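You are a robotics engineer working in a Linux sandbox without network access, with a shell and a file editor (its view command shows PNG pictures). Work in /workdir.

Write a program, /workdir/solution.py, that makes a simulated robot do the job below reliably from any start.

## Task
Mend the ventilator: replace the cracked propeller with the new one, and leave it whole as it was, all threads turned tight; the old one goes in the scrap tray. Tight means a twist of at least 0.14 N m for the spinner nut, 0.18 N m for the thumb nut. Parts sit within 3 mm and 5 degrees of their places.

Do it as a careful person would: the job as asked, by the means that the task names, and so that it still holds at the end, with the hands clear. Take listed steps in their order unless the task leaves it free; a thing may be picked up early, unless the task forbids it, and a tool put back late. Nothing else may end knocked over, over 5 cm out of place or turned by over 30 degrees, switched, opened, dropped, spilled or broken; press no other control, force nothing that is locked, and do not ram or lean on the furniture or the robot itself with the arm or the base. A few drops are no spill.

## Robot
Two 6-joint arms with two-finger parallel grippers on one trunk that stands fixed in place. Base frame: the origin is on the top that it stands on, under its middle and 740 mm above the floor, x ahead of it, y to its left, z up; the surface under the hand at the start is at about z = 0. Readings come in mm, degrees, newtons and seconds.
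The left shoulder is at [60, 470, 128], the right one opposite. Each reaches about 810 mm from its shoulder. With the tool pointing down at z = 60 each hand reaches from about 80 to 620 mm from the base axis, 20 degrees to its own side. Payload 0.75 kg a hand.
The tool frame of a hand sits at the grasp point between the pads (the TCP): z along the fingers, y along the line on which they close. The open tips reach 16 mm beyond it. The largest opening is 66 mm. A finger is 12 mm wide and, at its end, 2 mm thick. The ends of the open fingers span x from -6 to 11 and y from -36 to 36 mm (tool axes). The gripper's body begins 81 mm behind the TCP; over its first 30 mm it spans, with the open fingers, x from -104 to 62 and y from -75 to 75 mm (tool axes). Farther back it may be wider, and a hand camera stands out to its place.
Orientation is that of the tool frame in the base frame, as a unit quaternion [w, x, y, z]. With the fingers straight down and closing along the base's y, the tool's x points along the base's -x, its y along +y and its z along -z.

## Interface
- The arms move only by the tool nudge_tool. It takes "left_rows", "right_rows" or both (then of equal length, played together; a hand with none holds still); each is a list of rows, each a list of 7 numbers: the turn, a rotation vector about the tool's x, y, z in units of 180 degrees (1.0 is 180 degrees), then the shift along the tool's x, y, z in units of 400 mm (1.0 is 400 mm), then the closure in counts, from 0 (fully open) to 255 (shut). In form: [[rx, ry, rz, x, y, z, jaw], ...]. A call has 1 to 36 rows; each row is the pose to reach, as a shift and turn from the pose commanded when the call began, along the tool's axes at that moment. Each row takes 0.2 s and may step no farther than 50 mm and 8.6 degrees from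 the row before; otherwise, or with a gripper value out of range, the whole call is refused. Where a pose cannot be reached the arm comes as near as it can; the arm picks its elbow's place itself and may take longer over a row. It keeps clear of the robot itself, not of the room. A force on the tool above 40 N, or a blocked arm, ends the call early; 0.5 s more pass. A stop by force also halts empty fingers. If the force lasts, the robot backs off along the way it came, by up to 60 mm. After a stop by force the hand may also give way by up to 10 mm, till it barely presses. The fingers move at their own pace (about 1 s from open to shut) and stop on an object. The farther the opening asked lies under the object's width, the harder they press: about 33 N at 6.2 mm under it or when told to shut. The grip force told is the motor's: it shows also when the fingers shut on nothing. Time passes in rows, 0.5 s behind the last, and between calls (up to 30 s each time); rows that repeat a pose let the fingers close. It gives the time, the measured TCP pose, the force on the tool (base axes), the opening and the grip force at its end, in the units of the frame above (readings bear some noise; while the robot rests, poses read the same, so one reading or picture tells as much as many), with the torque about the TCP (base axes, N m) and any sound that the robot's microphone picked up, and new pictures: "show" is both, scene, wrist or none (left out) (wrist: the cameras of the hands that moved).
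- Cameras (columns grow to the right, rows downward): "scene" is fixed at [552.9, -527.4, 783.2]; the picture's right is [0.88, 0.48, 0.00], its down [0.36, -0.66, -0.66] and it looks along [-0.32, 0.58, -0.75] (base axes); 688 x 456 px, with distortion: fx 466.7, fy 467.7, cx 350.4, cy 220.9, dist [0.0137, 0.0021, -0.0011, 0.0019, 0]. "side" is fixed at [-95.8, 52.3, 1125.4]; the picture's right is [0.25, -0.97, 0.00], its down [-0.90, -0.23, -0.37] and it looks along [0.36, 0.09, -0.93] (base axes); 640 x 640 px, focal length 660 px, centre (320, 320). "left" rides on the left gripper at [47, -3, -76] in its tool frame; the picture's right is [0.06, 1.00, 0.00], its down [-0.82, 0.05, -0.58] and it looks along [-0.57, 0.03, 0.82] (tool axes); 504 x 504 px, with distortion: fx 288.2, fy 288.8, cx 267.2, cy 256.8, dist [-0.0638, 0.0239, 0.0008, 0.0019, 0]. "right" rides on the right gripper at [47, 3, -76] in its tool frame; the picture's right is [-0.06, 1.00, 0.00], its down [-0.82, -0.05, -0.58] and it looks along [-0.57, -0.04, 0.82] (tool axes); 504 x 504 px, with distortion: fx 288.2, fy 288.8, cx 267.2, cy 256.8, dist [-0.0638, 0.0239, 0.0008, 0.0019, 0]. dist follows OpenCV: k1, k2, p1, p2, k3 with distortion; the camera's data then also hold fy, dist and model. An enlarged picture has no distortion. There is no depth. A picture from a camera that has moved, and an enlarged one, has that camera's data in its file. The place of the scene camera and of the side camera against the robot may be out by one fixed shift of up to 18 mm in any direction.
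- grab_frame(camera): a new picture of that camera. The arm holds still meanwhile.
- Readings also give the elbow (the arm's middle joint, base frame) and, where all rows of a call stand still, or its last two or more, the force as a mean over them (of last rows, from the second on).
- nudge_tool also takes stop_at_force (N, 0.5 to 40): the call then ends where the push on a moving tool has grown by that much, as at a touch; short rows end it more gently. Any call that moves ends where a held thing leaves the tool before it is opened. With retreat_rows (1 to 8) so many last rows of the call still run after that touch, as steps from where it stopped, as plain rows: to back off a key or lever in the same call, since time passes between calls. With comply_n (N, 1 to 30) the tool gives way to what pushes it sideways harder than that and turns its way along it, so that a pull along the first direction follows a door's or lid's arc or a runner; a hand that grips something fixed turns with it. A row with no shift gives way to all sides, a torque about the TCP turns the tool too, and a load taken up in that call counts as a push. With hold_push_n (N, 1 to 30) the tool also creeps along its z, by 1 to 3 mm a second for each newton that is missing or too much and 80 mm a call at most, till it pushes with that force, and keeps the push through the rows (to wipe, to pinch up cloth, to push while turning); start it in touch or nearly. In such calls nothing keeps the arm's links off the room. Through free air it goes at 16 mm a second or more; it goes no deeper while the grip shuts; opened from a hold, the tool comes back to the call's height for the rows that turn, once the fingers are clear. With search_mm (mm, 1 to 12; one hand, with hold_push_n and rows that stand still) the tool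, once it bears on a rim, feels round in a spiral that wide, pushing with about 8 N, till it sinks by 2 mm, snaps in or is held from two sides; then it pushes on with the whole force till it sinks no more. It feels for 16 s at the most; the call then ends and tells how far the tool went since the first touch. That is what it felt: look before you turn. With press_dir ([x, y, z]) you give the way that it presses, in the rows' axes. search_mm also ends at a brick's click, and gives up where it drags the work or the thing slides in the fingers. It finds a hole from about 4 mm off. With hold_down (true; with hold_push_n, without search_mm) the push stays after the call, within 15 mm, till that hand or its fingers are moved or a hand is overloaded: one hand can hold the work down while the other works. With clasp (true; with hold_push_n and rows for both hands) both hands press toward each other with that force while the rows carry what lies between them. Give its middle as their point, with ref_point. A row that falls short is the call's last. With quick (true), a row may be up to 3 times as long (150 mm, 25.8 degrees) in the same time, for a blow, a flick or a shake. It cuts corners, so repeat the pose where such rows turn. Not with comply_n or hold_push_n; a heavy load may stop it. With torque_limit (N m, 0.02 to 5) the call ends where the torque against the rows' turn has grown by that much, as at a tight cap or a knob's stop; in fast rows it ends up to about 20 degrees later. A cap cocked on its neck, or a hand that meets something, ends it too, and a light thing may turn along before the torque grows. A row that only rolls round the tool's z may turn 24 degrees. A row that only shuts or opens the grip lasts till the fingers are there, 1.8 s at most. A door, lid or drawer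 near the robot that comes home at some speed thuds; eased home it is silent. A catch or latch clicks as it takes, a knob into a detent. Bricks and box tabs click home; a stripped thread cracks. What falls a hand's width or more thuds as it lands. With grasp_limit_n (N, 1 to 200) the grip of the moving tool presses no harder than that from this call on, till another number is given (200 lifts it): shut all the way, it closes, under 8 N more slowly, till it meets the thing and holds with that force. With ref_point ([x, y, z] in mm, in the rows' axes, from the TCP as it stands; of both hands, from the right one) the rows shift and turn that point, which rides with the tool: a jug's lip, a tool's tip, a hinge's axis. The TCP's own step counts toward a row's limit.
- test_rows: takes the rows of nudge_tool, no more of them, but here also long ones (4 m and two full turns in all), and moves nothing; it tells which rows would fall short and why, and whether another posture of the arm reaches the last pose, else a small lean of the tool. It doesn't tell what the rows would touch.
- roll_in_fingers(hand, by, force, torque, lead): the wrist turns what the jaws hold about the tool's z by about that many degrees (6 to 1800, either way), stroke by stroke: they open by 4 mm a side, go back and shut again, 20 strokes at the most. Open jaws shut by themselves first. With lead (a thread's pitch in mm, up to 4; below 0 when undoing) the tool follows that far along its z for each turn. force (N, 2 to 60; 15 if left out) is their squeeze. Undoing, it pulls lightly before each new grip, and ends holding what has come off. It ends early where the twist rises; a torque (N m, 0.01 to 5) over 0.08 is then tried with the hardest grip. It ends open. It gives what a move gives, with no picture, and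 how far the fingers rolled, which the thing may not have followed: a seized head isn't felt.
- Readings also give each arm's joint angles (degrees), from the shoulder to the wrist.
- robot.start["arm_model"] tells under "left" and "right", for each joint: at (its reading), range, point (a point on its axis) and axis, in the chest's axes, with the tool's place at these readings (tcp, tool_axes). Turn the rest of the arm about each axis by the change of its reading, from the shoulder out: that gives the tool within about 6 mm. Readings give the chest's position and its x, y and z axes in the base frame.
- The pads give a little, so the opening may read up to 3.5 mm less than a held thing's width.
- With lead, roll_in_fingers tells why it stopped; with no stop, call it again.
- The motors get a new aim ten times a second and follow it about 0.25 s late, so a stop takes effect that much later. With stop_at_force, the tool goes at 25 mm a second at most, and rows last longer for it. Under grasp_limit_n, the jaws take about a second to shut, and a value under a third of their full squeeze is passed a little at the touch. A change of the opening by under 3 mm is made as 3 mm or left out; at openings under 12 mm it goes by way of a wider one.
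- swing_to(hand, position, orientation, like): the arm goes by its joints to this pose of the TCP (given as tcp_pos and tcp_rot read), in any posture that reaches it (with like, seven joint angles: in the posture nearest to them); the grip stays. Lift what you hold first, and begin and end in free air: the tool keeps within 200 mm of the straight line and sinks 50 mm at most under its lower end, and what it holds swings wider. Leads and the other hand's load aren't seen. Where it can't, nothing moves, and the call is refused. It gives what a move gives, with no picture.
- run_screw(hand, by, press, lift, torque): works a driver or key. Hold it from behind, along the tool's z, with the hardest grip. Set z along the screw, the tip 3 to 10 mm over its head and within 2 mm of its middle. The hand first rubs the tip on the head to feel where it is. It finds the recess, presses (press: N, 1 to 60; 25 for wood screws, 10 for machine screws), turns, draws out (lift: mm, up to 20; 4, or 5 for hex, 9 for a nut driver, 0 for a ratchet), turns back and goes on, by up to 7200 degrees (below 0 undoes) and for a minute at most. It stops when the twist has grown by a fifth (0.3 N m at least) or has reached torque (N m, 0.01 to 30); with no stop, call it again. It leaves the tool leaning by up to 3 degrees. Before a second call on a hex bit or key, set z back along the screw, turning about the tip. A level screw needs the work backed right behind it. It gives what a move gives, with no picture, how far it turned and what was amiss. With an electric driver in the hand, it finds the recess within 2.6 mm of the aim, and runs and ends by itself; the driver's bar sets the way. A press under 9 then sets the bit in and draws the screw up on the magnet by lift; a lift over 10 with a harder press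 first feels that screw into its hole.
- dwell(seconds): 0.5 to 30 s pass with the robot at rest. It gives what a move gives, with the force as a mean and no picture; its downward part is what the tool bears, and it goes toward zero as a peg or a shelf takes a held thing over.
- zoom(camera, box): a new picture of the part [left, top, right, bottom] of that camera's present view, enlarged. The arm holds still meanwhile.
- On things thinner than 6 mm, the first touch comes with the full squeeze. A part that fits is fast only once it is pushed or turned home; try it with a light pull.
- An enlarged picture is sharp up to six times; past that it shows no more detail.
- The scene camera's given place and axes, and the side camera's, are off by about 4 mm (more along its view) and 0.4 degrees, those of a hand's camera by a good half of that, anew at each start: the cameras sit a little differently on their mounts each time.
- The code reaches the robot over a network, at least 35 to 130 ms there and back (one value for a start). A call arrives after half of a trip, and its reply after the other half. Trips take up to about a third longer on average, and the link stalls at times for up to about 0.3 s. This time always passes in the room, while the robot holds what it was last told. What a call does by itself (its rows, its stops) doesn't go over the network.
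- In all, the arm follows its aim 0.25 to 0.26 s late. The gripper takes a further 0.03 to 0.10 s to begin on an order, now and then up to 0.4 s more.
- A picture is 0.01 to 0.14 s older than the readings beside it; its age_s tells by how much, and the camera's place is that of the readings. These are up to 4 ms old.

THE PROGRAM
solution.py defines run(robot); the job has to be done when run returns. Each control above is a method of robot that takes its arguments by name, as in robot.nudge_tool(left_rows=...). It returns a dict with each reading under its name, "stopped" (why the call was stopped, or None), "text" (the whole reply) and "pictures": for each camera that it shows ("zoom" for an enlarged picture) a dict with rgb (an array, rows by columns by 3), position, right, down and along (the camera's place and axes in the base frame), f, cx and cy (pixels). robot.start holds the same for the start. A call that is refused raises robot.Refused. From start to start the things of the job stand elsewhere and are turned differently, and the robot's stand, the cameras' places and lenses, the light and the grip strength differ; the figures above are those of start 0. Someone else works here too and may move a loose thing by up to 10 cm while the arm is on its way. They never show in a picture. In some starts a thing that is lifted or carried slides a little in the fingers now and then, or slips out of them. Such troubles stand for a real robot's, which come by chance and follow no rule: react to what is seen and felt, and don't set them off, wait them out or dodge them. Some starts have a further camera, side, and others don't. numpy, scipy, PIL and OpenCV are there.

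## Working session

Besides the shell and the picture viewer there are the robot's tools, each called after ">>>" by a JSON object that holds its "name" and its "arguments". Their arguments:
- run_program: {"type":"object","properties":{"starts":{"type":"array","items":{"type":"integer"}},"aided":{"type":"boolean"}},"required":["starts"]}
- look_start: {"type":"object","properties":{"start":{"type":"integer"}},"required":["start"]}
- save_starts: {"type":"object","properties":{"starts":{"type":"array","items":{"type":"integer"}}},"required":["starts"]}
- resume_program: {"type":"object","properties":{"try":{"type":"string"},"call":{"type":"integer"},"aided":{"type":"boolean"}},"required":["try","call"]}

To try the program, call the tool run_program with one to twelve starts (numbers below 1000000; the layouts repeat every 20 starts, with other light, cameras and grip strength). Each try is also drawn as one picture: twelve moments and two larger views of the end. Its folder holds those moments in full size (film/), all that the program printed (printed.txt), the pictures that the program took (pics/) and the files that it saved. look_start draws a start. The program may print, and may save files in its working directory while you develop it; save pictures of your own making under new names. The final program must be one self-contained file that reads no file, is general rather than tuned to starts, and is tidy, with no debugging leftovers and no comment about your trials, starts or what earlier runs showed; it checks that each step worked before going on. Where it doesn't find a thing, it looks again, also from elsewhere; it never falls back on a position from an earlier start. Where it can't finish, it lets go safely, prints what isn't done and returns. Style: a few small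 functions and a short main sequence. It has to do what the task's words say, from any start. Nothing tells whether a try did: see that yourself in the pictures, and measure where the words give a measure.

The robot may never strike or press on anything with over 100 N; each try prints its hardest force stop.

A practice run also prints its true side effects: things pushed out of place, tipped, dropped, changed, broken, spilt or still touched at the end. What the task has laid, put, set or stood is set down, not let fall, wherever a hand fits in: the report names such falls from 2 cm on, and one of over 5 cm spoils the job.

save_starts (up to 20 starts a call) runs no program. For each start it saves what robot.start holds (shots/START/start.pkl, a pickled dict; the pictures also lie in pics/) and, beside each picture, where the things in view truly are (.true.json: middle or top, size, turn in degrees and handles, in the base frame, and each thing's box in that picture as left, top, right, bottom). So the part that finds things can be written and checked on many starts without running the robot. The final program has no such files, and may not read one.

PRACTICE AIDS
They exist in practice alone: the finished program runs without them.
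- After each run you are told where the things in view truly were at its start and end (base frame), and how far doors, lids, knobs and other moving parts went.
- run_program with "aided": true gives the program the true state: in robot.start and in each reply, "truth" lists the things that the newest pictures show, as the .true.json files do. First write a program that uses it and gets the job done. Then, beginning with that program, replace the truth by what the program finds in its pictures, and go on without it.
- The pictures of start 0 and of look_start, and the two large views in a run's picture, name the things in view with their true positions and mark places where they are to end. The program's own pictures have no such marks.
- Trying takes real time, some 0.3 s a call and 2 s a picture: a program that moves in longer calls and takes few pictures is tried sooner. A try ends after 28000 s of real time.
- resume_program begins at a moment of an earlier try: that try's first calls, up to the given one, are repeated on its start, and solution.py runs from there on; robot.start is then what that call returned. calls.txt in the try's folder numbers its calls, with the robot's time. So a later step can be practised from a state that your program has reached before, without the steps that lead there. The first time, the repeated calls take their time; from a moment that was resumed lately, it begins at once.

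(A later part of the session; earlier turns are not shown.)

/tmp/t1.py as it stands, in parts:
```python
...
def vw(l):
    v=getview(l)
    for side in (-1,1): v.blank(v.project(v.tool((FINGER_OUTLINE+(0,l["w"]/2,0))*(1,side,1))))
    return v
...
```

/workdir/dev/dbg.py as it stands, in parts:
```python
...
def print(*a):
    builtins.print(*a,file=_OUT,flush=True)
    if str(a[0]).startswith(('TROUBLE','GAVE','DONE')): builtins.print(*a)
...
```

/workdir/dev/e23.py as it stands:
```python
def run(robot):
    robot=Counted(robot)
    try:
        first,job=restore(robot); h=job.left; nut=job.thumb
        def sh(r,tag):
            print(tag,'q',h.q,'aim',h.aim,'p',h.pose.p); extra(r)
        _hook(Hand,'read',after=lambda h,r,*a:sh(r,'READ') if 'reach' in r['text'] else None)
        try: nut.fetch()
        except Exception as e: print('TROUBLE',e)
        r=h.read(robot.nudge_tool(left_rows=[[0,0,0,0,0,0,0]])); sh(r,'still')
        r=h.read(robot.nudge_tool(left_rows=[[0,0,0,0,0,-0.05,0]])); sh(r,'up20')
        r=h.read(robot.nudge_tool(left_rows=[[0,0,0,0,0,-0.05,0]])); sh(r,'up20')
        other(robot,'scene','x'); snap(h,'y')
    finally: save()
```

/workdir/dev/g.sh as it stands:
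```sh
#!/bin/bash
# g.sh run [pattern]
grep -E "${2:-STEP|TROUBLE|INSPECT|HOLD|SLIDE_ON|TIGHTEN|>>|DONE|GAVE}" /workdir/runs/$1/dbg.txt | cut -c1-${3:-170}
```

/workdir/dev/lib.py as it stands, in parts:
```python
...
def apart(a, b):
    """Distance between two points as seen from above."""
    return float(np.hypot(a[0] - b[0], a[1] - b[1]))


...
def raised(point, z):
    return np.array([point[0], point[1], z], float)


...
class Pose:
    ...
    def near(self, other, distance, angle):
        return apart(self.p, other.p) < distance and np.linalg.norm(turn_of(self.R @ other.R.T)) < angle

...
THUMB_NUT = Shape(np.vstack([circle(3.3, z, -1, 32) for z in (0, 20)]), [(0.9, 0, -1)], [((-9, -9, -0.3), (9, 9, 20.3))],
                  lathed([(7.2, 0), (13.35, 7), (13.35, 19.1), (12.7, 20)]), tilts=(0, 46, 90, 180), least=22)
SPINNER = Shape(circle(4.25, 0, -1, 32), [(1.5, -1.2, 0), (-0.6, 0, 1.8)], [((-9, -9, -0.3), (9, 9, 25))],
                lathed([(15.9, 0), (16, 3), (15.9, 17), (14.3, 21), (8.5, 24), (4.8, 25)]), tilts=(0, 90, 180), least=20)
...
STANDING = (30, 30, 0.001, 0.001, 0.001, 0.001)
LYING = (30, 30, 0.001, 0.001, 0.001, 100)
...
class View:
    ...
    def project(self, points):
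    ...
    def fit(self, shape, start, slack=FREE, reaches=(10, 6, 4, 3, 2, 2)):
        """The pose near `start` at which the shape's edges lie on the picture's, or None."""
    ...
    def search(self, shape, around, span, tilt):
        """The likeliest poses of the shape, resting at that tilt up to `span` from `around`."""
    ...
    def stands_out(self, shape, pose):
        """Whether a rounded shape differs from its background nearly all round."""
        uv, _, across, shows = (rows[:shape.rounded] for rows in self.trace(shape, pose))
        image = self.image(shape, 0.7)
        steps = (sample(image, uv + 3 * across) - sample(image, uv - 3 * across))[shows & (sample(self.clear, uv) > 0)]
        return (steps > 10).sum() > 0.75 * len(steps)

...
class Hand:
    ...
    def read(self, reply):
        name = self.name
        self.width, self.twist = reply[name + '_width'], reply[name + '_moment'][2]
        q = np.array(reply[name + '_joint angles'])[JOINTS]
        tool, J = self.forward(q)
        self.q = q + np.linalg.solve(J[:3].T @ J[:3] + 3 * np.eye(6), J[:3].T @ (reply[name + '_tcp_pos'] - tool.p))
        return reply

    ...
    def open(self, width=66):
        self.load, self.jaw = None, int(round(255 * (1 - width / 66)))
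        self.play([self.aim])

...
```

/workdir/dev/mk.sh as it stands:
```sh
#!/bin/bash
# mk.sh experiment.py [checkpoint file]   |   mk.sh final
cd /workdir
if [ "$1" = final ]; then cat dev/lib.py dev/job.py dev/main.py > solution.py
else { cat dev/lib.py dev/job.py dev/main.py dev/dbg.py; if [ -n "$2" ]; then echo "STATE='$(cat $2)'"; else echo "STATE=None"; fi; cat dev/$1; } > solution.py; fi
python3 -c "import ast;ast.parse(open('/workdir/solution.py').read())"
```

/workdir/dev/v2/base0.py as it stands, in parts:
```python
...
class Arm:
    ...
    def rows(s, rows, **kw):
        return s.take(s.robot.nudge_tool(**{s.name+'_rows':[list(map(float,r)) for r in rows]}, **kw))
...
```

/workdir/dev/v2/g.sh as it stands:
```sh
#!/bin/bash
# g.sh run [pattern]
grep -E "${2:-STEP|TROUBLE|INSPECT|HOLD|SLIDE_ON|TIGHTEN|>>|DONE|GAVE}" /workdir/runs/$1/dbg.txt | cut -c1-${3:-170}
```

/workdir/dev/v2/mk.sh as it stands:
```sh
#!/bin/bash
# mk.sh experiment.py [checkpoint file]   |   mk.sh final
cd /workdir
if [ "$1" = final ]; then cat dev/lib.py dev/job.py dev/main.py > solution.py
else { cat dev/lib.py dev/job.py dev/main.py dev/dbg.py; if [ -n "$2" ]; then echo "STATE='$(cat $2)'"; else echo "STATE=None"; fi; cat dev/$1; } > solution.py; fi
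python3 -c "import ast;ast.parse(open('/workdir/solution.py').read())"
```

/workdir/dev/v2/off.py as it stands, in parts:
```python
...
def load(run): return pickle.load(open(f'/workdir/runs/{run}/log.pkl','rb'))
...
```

```bash
cd /workdir && dev/g.sh 046_start4 "find|TAKE|TURN|STATE|FETCH|TROUBLE|>>|close|CHECK" 200; grep -B8 -A8 -m1 TROUBLE runs/046_start4/dbg.txt | cut -c1-200
```

```text
   find #0 THUMB_NUT [ 73.29 310.57  13.35] rot [-47.32  80.69  47.32] moved [-117.01   55.4    13.35] hits 24 1.00 truth [88.0, 322.0] foot -4.0 tilt 90 yaw -118.0
   find #1 THUMB_NUT [ 92.59 314.64  13.35] rot [-110.96   28.79  110.96] moved [19.3   4.07 13.35] hits 52 0.93 truth [88.0, 322.0] foot -4.0 tilt 90 yaw -118.0
   find #2 THUMB_NUT [ 91.91 313.44  13.35] rot [-111.11   28.58  111.11] moved [-0.67 -1.19  0.  ] hits 53 0.91 truth [88.0, 322.0] foot -4.0 tilt 90 yaw -118.0
  TAKE thumb nut [-133.68  270.79   13.35] top [-0.88  0.48 -0.  ] tool z [ 0.12  0.23 -0.97] y [ 0.88 -0.48  0.  ]
  l close thumb nut w 19.8 g 33.6 held [ 0.64 11.15 10.26]
  TURN_OVER tilt 15 top [-0.88  0.48  0.  ]
   find #4 THUMB_NUT [213.91 241.66  13.35] rot [-100.41   42.26  100.41] moved [-0.31  0.58 -2.51] hits 69 1.00 truth [212.0, 253.0] foot -4.0 tilt 90 yaw -134.0
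   find #5 THUMB_NUT [213.53 240.65  13.35] rot [-99.6   43.19  99.6 ] moved [-0.38 -1.01 13.35] hits 54 0.83 truth [212.0, 253.0] foot -4.0 tilt 90 yaw -134.0
   find #6 THUMB_NUT [213.62 241.92  13.35] rot [-102.98   39.24  102.98] moved [0.1  1.27 0.  ] hits 46 0.72 truth [212.0, 253.0] foot -4.0 tilt 90 yaw -134.0
  TAKE thumb nut [ -9.29 203.55  13.35] top [-0.75  0.67 -0.  ] tool z [ 0.27 -0.42 -0.87] y [-0.6  -0.78  0.19]
   >> SWING t 888.0 q [  55.5   -14.85  157.79   -2.09    6.7  -155.  ] aim-q [-0.1   0.45 -0.   -0.75 -0.38  1.02] None
  l close thumb nut w 25.5 g 33.1 held [ 9.79  1.45 14.05]
  TURN_OVER tilt 30 top [-0.74  0.68  0.  ]
   find #8 THUMB_NUT [195.92 257.47  13.35] rot [ 30.38  86.23 -30.38] moved [-7.64  6.19 11.9 ] hits 52 0.79 truth [210.0, 255.0] foot 0.0 tilt 0 yaw -53.0
   find #9 THUMB_NUT [193.   245.41   5.18] rot [-10.75  45.14  25.31] moved [ -2.93 -12.06   5.18] hits 63 0.62 truth [210.0, 255.0] foot 0.0 tilt 0 yaw -53.0
   find #10 THUMB_NUT [203.5  250.84  -0.  ] rot [ 0.   -0.   26.78] moved [10.5   5.43 -5.18] hits 84 0.91 truth [210.0, 255.0] foot 0.0 tilt 0 yaw -53.0
   find #11 THUMB_NUT [203.49 250.09  -0.  ] rot [-0.   -0.   26.78] moved [-0.01 -0.75  0.  ] hits 76 0.82 truth [210.0, 255.0] foot 0.0 tilt 0 yaw -53.0
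  TAKE thumb nut [-11.23 204.36  11.  ] top [-0.  0.  1.] tool z [ 0.  0. -1.] y [-0.02 -1.    0.  ]
  l close thumb nut w 26.2 g 32.4 held [-0.01 -0.51 20.9 ]
FETCHED 0 950.5 [ 0.15  0.17 21.11] [-0. -0. -1.]
STATE dropped 0 (array([-96., 236.,  12.]), 46, -11.0) t 959.9
CHECKPOINT 7_d0 call 549
   find #14 THUMB_NUT [123.38 288.76   5.18] rot [  46.59   28.49 -109.77] moved [ 2.41 58.69  5.18] hits 103 1.00 truth [125.0, 285.0] foot -7.0 tilt 46 yaw -11.0
   find #15 THUMB_NUT [122.85 288.46   5.18] rot [  47.04   28.12 -110.83] moved [-0.53 -0.3   5.18] hits 94 1.00 truth [125.0, 285.0] foot -7.0 tilt 46 yaw -11.0
   find #16 THUMB_NUT [122.83 288.72   5.18] rot [  47.51   27.72 -111.93] moved [-0.03  0.26  0.  ] hits 60 1.00 truth [125.0, 285.0] foot -7.0 tilt 46 yaw -11.0
  TAKE thumb nut [-96.35 234.55  12.82] top [-0.35 -0.63  0.69] tool z [ 0.  0. -1.] y [ 0.87 -0.49  0.  ]
  l close thumb nut w 25.5 g 32.9 held [ 7.51 -0.61 17.6 ]
  TURN_OVER tilt 0 top [-0.35 -0.63  0.69]
   find #18 THUMB_NUT [212.19 245.87   5.18] rot [-49.64  25.87 116.94] moved [ 0.59  3.14 -0.59] hits 102 0.92 truth [213.0, 256.0] foot -8.0 tilt 52 yaw -119.0
   find #19 THUMB_NUT [211.95 245.25   5.18] rot [-50.96  24.65 120.05] moved [-0.24 -0.62  5.18] hits 79 0.81 truth [213.0, 256.0] foot -8.0 tilt 52 yaw -119.0
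   find #20 THUMB_NUT [211.23 245.78   5.18] rot [-50.29  25.28 118.47] moved [-0.72  0.54 -0.  ] hits 86 0.87 truth [213.0, 256.0] foot -8.0 tilt 52 yaw -119.0
  TAKE thumb nut [ -8.25 206.46  12.82] top [-0.43  0.58  0.69] tool z [ 0.28 -0.41 -0.87] y [-0.71 -0.7   0.1 ]
TROUBLE it found no way there; nothing moved
CHECKPOINT 7_591t call 591
STATE trouble (array([ -8., 207.,  12.]), 52, -119.0) t 1035.9
   find #24 THUMB_NUT [212.02 246.37   5.18] rot [-50.38  25.2  118.68] moved [0.79 0.59 0.  ] hits 99 0.93 truth [213.0, 256.0] foot -8.0 tilt 52 yaw -119.0
   find #25 THUMB_NUT [211.88 245.04   5.18] rot [-49.86  25.67 117.47] moved [-0.15 -1.33  5.18] hits 79 0.81 truth [213.0, 256.0] foot -8.0 tilt 52 yaw -119.0
   find #26 THUMB_NUT [210.96 245.22   5.18] rot [-49.06  26.38 115.59] moved [-0.92  0.18 -0.  ] hits 81 0.84 truth [213.0, 256.0] foot -8.0 tilt 52 yaw -119.0
   find #27 THUMB_NUT [210.99 245.23   5.18] rot [-49.45  26.04 116.49] moved [ 0.04  0.01 -0.  ] hits 84 0.87 truth [213.0, 256.0] foot -8.0 tilt 52 yaw -119.0
TROUBLE it found no way there; nothing moved
CHECKPOINT 7_623t call 623
STATE trouble (array([ -8., 207.,  12.]), 52, -119.0) t 1094.0
TROUBLE it found no way there; nothing moved
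CHECKPOINT 7_626t call 626
STATE trouble (array([ -8., 207.,  12.]), 52, -119.0) t 1094.9
   find #32 THUMB_NUT [212.09 245.82   5.18] rot [-49.97  25.57 117.72] moved [1.1  0.58 0.  ] hits 99 0.92 truth [213.0, 256.0] foot -8.0 tilt 52 yaw -119.0
   find #33 THUMB_NUT [212.3  245.5    5.18] rot [-50.75  24.85 119.56] moved [ 0.21 -0.32  5.18] hits 79 0.84 truth [213.0, 256.0] foot -8.0 tilt 52 yaw -119.0
TROUBLE it found no way there; nothing moved
CHECKPOINT 7_650t call 650
STATE trouble (array([ -8., 207.,  12.]), 52, -119.0) t 1134.4
   find #37 THUMB_NUT [211.89 245.97   5.18] rot [-49.97  25.57 117.72] moved [-0.41  0.47 -0.  ] hits 98 0.92 truth [213.0, 256.0] foot -8.0 tilt 52 yaw -119.0
   find #38 THUMB_NUT [211.94 245.24   5.18] rot [-50.21  25.35 118.28] moved [ 0.05 -0.73  5.18] hits 78 0.83 truth [213.0, 256.0] foot -8.0 tilt 52 yaw -119.0
TROUBLE it found no way there; nothing moved
CHECKPOINT 7_673t call 673
STATE trouble (array([ -8., 207.,  12.]), 52, -119.0) t 1171.9
   find #42 THUMB_NUT [212.23 246.15   5.18] rot [-50.79  24.82 119.65] moved [ 0.29  0.91 -0.  ] hits 99 0.93 truth [213.0, 256.0] foot -8.0 tilt 52 yaw -119.0
   find #43 THUMB_NUT [211.88 245.36   5.18] rot [-50.7   24.89 119.45] moved [-0.35 -0.79  5.18] hits 80 0.83 truth [213.0, 256.0] foot -8.0 tilt 52 yaw -119.0
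   find #44 THUMB_NUT [210.93 245.65   5.18] rot [-49.53  25.96 116.69] moved [-0.95  0.29 -0.  ] hits 93 0.92 truth [213.0, 256.0] foot -8.0 tilt 52 yaw -119.0
  TAKE thumb nut [ -8.33 206.48  12.82] top [-0.41  0.59  0.69] tool z [ 0.28 -0.41 -0.87] y [-0.71 -0.7   0.1 ]
TROUBLE it found no way there; nothing moved
CHECKPOINT 7_699t call 699
STATE trouble (array([ -8., 207.,  12.]), 52, -119.0) t 1213.0
   find #48 THUMB_NUT [211.75 246.14   5.18] rot [-49.64  25.86 116.96] moved [ 0.82  0.49 -0.  ] hits 102 0.94 truth [213.0, 256.0] foot -8.0 tilt 52 yaw -119.0
   find #49 THUMB_NUT [212.05 245.55   5.18] rot [-50.14  25.41 118.13] moved [ 0.29 -0.59  5.18] hits 84 0.85 truth [213.0, 256.0] foot -8.0 tilt 52 yaw -119.0
   find #50 THUMB_NUT [211.19 245.66   5.18] rot [-49.57  25.93 116.79] moved [-0.85  0.11 -0.  ] hits 84 0.88 truth [213.0, 256.0] foot -8.0 tilt 52 yaw -119.0
TROUBLE it found no way there; nothing moved
CHECKPOINT 7_725t call 725
STATE trouble (array([ -8., 207.,  12.]), 52, -119.0) t 1257.1
  l move t=1022.7 c582 to [212.19 245.87 160.  ] miss [-0.49 -0.08 -0.4 ] rot [0.08 0.08 0.05] F [-0.3  0.4 -1.7] w 66.0 
  l move t=1024.7 c583 to [212.19 245.87  91.  ] miss [-0.29 -0.38  1.73] rot [-0.11 -0.17  0.02] F [-0.1  2.  -0.3] w 66.0 
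   find #19 THUMB_NUT [211.95 245.25   5.18] rot [-50.96  24.65 120.05] moved [-0.24 -0.62  5.18] hits 79 0.81 truth [213.0, 256.0] foot -8.0 tilt 52 yaw -119.0
  l move t=1027.6 c585 to [211.9  245.49 160.  ] miss [-1.03 -0.38  0.57] rot [-0.05 -0.08  0.07] F [ 0.  -1.5 -0.2] w 66.0 
  l move t=1031.2 c586 to [195.87 268.05 160.  ] miss [ 1.03 -0.07  1.02] rot [-0.1  -0.19  0.28] F [ 2.6 -1.4  2. ] w 66.0 
  l move t=1033.0 c587 to [195.87 268.05  47.46] miss [1.1  1.13 9.72] rot [ 0.07 -0.04 -0.2 ] F [-0.5 -0.6  4.7] w 66.0 
   find #20 THUMB_NUT [211.23 245.78   5.18] rot [-50.29  25.28 118.47] moved [-0.72  0.54 -0.  ] hits 86 0.87 truth [213.0, 256.0] foot -8.0 tilt 52 yaw -119.0
  TAKE thumb nut [ -8.25 206.46  12.82] top [-0.43  0.58  0.69] tool z [ 0.28 -0.41 -0.87] y [-0.71 -0.7   0.1 ]
TROUBLE it found no way there; nothing moved
CHECKPOINT 7_591t call 591
STATE trouble (array([ -8., 207.,  12.]), 52, -119.0) t 1035.9
  l move t=1040.1 c595 to [187.09 288.54 128.88] miss [-6.18 12.78 30.97] rot [ 0.98  0.   -0.33] F [ 0.  -1.9  3.5] w 46.0 
  l move t=1047.5 c598 to [103.99  47.52 160.  ] miss [-6.37 12.51 14.94] rot [2.37 0.03 0.25] F [-0.4  2.  -0.6] w 66.0 
  l move t=1049.2 c599 to [103.99  47.52 146.  ] miss [-4.53 13.54  7.43] rot [3.11 0.2  0.37] F [0.4 1.9 0.5] w 66.0 
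   fit #22 THUMB_NUT NONE truth [213.0, 256.0] foot -8.0 tilt 52 yaw -119.0
   fit #22 THUMB_NUT NONE truth [213.0, 256.0] foot -8.0 tilt 52 yaw -119.0
   fit #22 THUMB_NUT NONE truth [213.0, 256.0] foot -8.0 tilt 52 yaw -119.0
```

```bash
cd /workdir && dev/mk.sh e23.py runs/046_start4/ck_7_d0.txt
```

```text
(no output)
```

>>> {"name": "resume_program", "arguments": {"try": "046_start4", "call": 549, "aided": true}}

```text
start 4: the program ran to its end; ended at 1096 s after 78 calls; force stops 0; side effects: none; picture: runs/047_start4/film.png
truly, at the start (base frame, mm): propeller middle [121.0, -186.0, 16.0], turned -105.0 degrees; louvre panel middle [207.0, 50.0, 105.0], turned -90.0 degrees; spinner nut middle [220.0, 50.0, 83.0], turned -90.0 degrees; thumb nut middle [113.0, 50.0, 100.0], turned -90.0 degrees; cracked propeller middle [221.0, 50.0, 54.0], turned -90.0 degrees; scrap tray top [320.0, -200.0, 4.0], turned -90.0 degrees; scrap tray middle [320.0, -200.0, 15.0], turned -90.0 degrees; fan leaflet middle [456.0, 418.0, 133.0], turned -106.0 degrees
truly, at the end (base frame, mm): propeller middle [221.0, 49.0, 54.0], turned -110.0 degrees; louvre panel middle [207.0, 50.0, 105.0], turned -90.0 degrees; spinner nut middle [220.0, 50.0, 83.0], turned -26.0 degrees; thumb nut middle [209.0, 257.0, 10.0], turned 38.0 degrees; cracked propeller middle [321.0, -200.0, 20.0], turned -117.0 degrees; scrap tray top [320.0, -200.0, 4.0], turned -90.0 degrees; fan leaflet middle [456.0, 418.0, 133.0], turned -106.0 degrees; scrap tray middle [320.0, -200.0, 15.0], turned -90.0 degrees
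```

```bash
cd /workdir && tail -n 22 runs/047_start4/dbg.txt | cut -c1-700
```

```text
  l move t=1056.8 c602 to [202.74 253.45 160.  ] miss [-0.66  1.92  0.72] rot [-0.14 -0.1   0.23] F [0.9 0.7 0.2] w 66.0 
  l move t=1059.0 c603 to [188.83 274.86 200.  ] miss [ 0.3  -0.29  1.13] rot [ 0.2  -0.39  0.27] F [-0.9  1.9 -3.3] w 66.0 
   find #8 THUMB_NUT [206.65 251.11  -0.  ] rot [  0.    -0.   -68.96] moved [1.29 1.29 0.55] hits 84 0.83 truth [212.0, 255.0] foot 0.0 tilt 0 yaw 45.0
  l move t=1064.6 c606 to [206.65 251.11 160.  ] miss [-0.25 -0.32 -0.19] rot [-0.14  0.03 -0.  ] F [ 0.2  1.2 -0.1] w 66.0 
  l move t=1066.6 c607 to [206.65 251.11  91.  ] miss [ 0.35 -0.32  0.07] rot [-0.01 -0.09 -0.1 ] F [ 0.8  0.7 -0.6] w 66.0 
   find #9 THUMB_NUT [216.05 253.91  13.35] rot [ 116.43   20.48 -116.43] moved [ 9.4   2.8  13.35] hits 45 0.73 truth [212.0, 255.0] foot 0.0 tilt 0 yaw 45.0
  l move t=1069.6 c609 to [207.   250.79 160.  ] miss [ 0.47 -0.76 -2.14] rot [0.16 0.05 0.18] F [ 0.  -1.3 -1.7] w 66.0 
  l move t=1072.4 c610 to [205.71 250.16 160.  ] miss [ 0.51  0.3  -1.59] rot [0.37 0.09 0.19] F [ 0.3  0.9 -2.7] w 66.0 
  l move t=1074.8 c611 to [205.71 250.16  53.35] miss [-0.33 -0.26  2.09] rot [-0.06 -0.11 -0.01] F [-1.   0.2 -0.1] w 66.0 
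   find #10 THUMB_NUT [206.   250.08  -0.  ] rot [-0.   -0.   15.55] moved [-10.05  -3.83 -13.35] hits 85 0.92 truth [212.0, 255.0] foot 0.0 tilt 0 yaw 45.0
  l move t=1078.5 c613 to [205.38 249.9  160.  ] miss [ 1.09 -1.96 -1.37] rot [ 0.09 -0.07 -0.09] F [ 2.6 -2.5  0.7] w 66.0 
  l move t=1081.2 c614 to [206.   250.08 160.  ] miss [ 0.35 -0.16  0.29] rot [-0.05 -0.24  0.1 ] F [ 2.7 -3.7  2.8] w 66.0 
  l move t=1083.6 c615 to [206.   250.08  51.  ] miss [ 0.2  -0.7  -0.19] rot [-0.06  0.07  0.21] F [-0.5  0.  -1.7] w 66.0 
   find #11 THUMB_NUT [205.94 249.64   0.  ] rot [-0.   -0.   15.55] moved [-0.07 -0.44  0.  ] hits 76 0.83 truth [212.0, 255.0] foot 0.0 tilt 0 yaw 45.0
  l move t=1088.0 c618 to [205.94 249.64  21.  ] miss [-0.4   1.23 -0.29] rot [ 0.2  -0.02 -0.2 ] F [-2.4  3.8 -2.5] w 41.0 
  l trim c619 miss [ 0.47 -0.32  0.1 ]
  l close thumb nut w 25.5 g 33.5 held [-0.6  -0.36 21.18]
  l move t=1092.3 c621 to [206.48 249.35  51.19] miss [ 0.43 -0.86  0.47] rot [ 0.1  -0.03 -0.05] F [ 3.  -3.  -0.5] w 25.5 
  HOLD #12 thumb nut moved [-0.51 -0.62  0.04] tilt 0.1 at [205.86 248.2   30.51] truth [212.0, 253.0] foot 31.0 tilt 0
still q [  56.32   -6.38  133.53   -2.79   51.76 -119.1 ] aim [  56.33   -7.23  133.5    -2.83   51.57 -119.  ] p [206.81 248.61  51.6 ]
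up20 q [  56.38   -8.31  132.18   -2.71   55.99 -119.1 ] aim [  56.33   -7.23  133.5    -2.83   51.57 -119.  ] p [204.39 251.26  66.3 ]
up20 q [  56.44  -10.41  130.16   -2.57   60.08 -119.1 ] aim [  56.33   -7.23  133.5    -2.83   51.57 -119.  ] p [203.92 250.62  84.99]
```

```bash
cd /workdir && cat > /tmp/t11.py <<'E'
exec(open('/tmp/t1.py').read().split("if __name__")[0])
import glob
from multiprocessing import Pool
cv2.setNumThreads(1)
def job(run):
    L=load(run); rows=[]
    for i,l in enumerate(L):
        if l.get('hand')!='left' or 'truth' not in l or 'held' in l or l['w']<60: continue
        for sh,name in ((THUMB_NUT,'thumb nut'),(SPINNER,'spinner nut')):
            t=l['truth'].get(name)
            if not t or t['centre'][2]>30: continue
            v=vw(l); c=np.array(t['centre']); uv=v.project(c)
            if apart(c,l['p'])>(70 if l['p'][2]>150 else 45) or (name[0]=='s' and t['tilt']<10 and i%3): continue
            b={}
            for tilt in sh.tilts:
                f=[v.fit(sh,p,LYING if tilt%180 else STANDING,(5,3,2,2)) for p in v.search(sh,Pose(raised(c,0)),25,tilt)]
                b[tilt]=max([(p.match,p.hits,p.share) for p in f if p and v.stands_out(sh,p)],default=(0,0,0))
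            rows.append((run,i,name,l['p'][2],t['tilt'],b))
    return rows
if __name__=='__main__':
    runs=[d.split('/')[-1] for d in sorted(glob.glob('/workdir/runs/04*')+glob.glob('/workdir/runs/029_*')+glob.glob('/workdir/runs/03[5-9]_*')) if os.path.exists(d+'/log.pkl')]
    with Pool(2) as P: R=sum(P.map(job,runs,1),[])
    pickle.dump(R,open('/tmp/cls.pkl','wb')); print(len(R))
E
OMP_NUM_THREADS=1 OPENBLAS_NUM_THREADS=1 timeout 570 python3 /tmp/t11.py; cat > /tmp/t12.py <<'E'
import pickle,numpy as np
np.set_printoptions(precision=2,suppress=True,linewidth=200)
R=pickle.load(open('/tmp/cls.pkl','rb'))
for lab,sc in (('match',lambda t,m,h,s:m),('+.1 up',lambda t,m,h,s:m+0.1*(t==0)),('+h/500',lambda t,m,h,s:m+h/500),('+h/300',lambda t,m,h,s:m+h/300),('+h/300+.05up',lambda t,m,h,s:m+h/300+0.05*(t==0)),('+h/200',lambda t,m,h,s:m+h/200)):
    print(lab)
    for name in ('thumb nut','spinner nut'):
        o=[]
        for lo,hi in ((0,70),(70,150),(150,300)):
            for up in (1,0):
                S=[r for r in R if r[2]==name and lo<r[3]<=hi and (r[4]<10)==up]; near=lambda r:min(r[5],key=lambda k:abs(k-r[4]))
                m=np.array([sc(near(r),*r[5][near(r)])-max(sc(k,*v) for k,v in r[5].items() if k!=near(r)) for r in S])
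                if len(m): o.append(f"{hi}{'U' if up else 'F'}: {(m<=0).sum()}/{len(m)} {np.percentile(m,[0,20])}")
        print('   ',name,' | '.join(o))
E
python3 /tmp/t12.py
```

```text
208
match
    thumb nut 70U: 0/33 [0.05 0.14] | 70F: 0/21 [0.   0.17] | 150U: 2/27 [-0.11  0.05] | 150F: 0/23 [0.05 0.12] | 300U: 22/41 [-0.12 -0.05] | 300F: 1/15 [-0.01  0.09]
    spinner nut 70U: 0/7 [0.25 0.27] | 70F: 0/12 [0.3  0.41] | 150U: 0/5 [0.22 0.24] | 150F: 0/6 [0.38 0.4 ] | 300U: 0/15 [0.16 0.21] | 300F: 0/3 [0.22 0.27]
+.1 up
    thumb nut 70U: 0/33 [0.15 0.24] | 70F: 1/21 [-0.01  0.15] | 150U: 1/27 [-0.01  0.15] | 150F: 0/23 [0.05 0.1 ] | 300U: 3/41 [-0.02  0.05] | 300F: 1/15 [-0.01  0.05]
    spinner nut 70U: 0/7 [0.35 0.37] | 70F: 0/12 [0.3  0.39] | 150U: 0/5 [0.32 0.34] | 150F: 0/6 [0.32 0.34] | 300U: 0/15 [0.26 0.31] | 300F: 0/3 [0.12 0.17]
+h/500
    thumb nut 70U: 0/33 [0.05 0.22] | 70F: 0/21 [0.09 0.23] | 150U: 2/27 [-0.13  0.11] | 150F: 0/23 [0.12 0.17] | 300U: 14/41 [-0.14 -0.04] | 300F: 1/15 [-0.06  0.17]
    spinner nut 70U: 0/7 [0.3  0.31] | 70F: 0/12 [0.37 0.5 ] | 150U: 0/5 [0.22 0.28] | 150F: 0/6 [0.47 0.48] | 300U: 0/15 [0.15 0.22] | 300F: 0/3 [0.27 0.32]
+h/300
    thumb nut 70U: 0/33 [0.05 0.28] | 70F: 0/21 [0.14 0.25] | 150U: 2/27 [-0.15  0.16] | 150F: 0/23 [0.16 0.21] | 300U: 13/41 [-0.17 -0.04] | 300F: 1/15 [-0.1   0.23]
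    spinner nut 70U: 0/7 [0.33 0.34] | 70F: 0/12 [0.43 0.57] | 150U: 0/5 [0.22 0.3 ] | 150F: 0/6 [0.5  0.55] | 300U: 0/15 [0.14 0.23] | 300F: 0/3 [0.31 0.36]
+h/300+.05up
    thumb nut 70U: 0/33 [0.1  0.33] | 70F: 0/21 [0.11 0.25] | 150U: 2/27 [-0.1   0.21] | 150F: 0/23 [0.13 0.21] | 300U: 6/41 [-0.12  0.01] | 300F: 1/15 [-0.1   0.18]
    spinner nut 70U: 0/7 [0.38 0.39] | 70F: 0/12 [0.43 0.56] | 150U: 0/5 [0.27 0.35] | 150F: 0/6 [0.45 0.53] | 300U: 0/15 [0.19 0.28] | 300F: 0/3 [0.26 0.31]
+h/200
    thumb nut 70U: 0/33 [0.05 0.34] | 70F: 0/21 [0.2  0.27] | 150U: 2/27 [-0.17  0.19] | 150F: 0/23 [0.19 0.26] | 300U: 13/41 [-0.22 -0.03] | 300F: 1/15 [-0.15  0.27]
    spinner nut 70U: 0/7 [0.37 0.39] | 70F: 0/12 [0.49 0.65] | 150U: 0/5 [0.22 0.32] | 150F: 0/6 [0.54 0.63] | 300U: 0/15 [0.13 0.24] | 300F: 0/3 [0.36 0.4 ]
```

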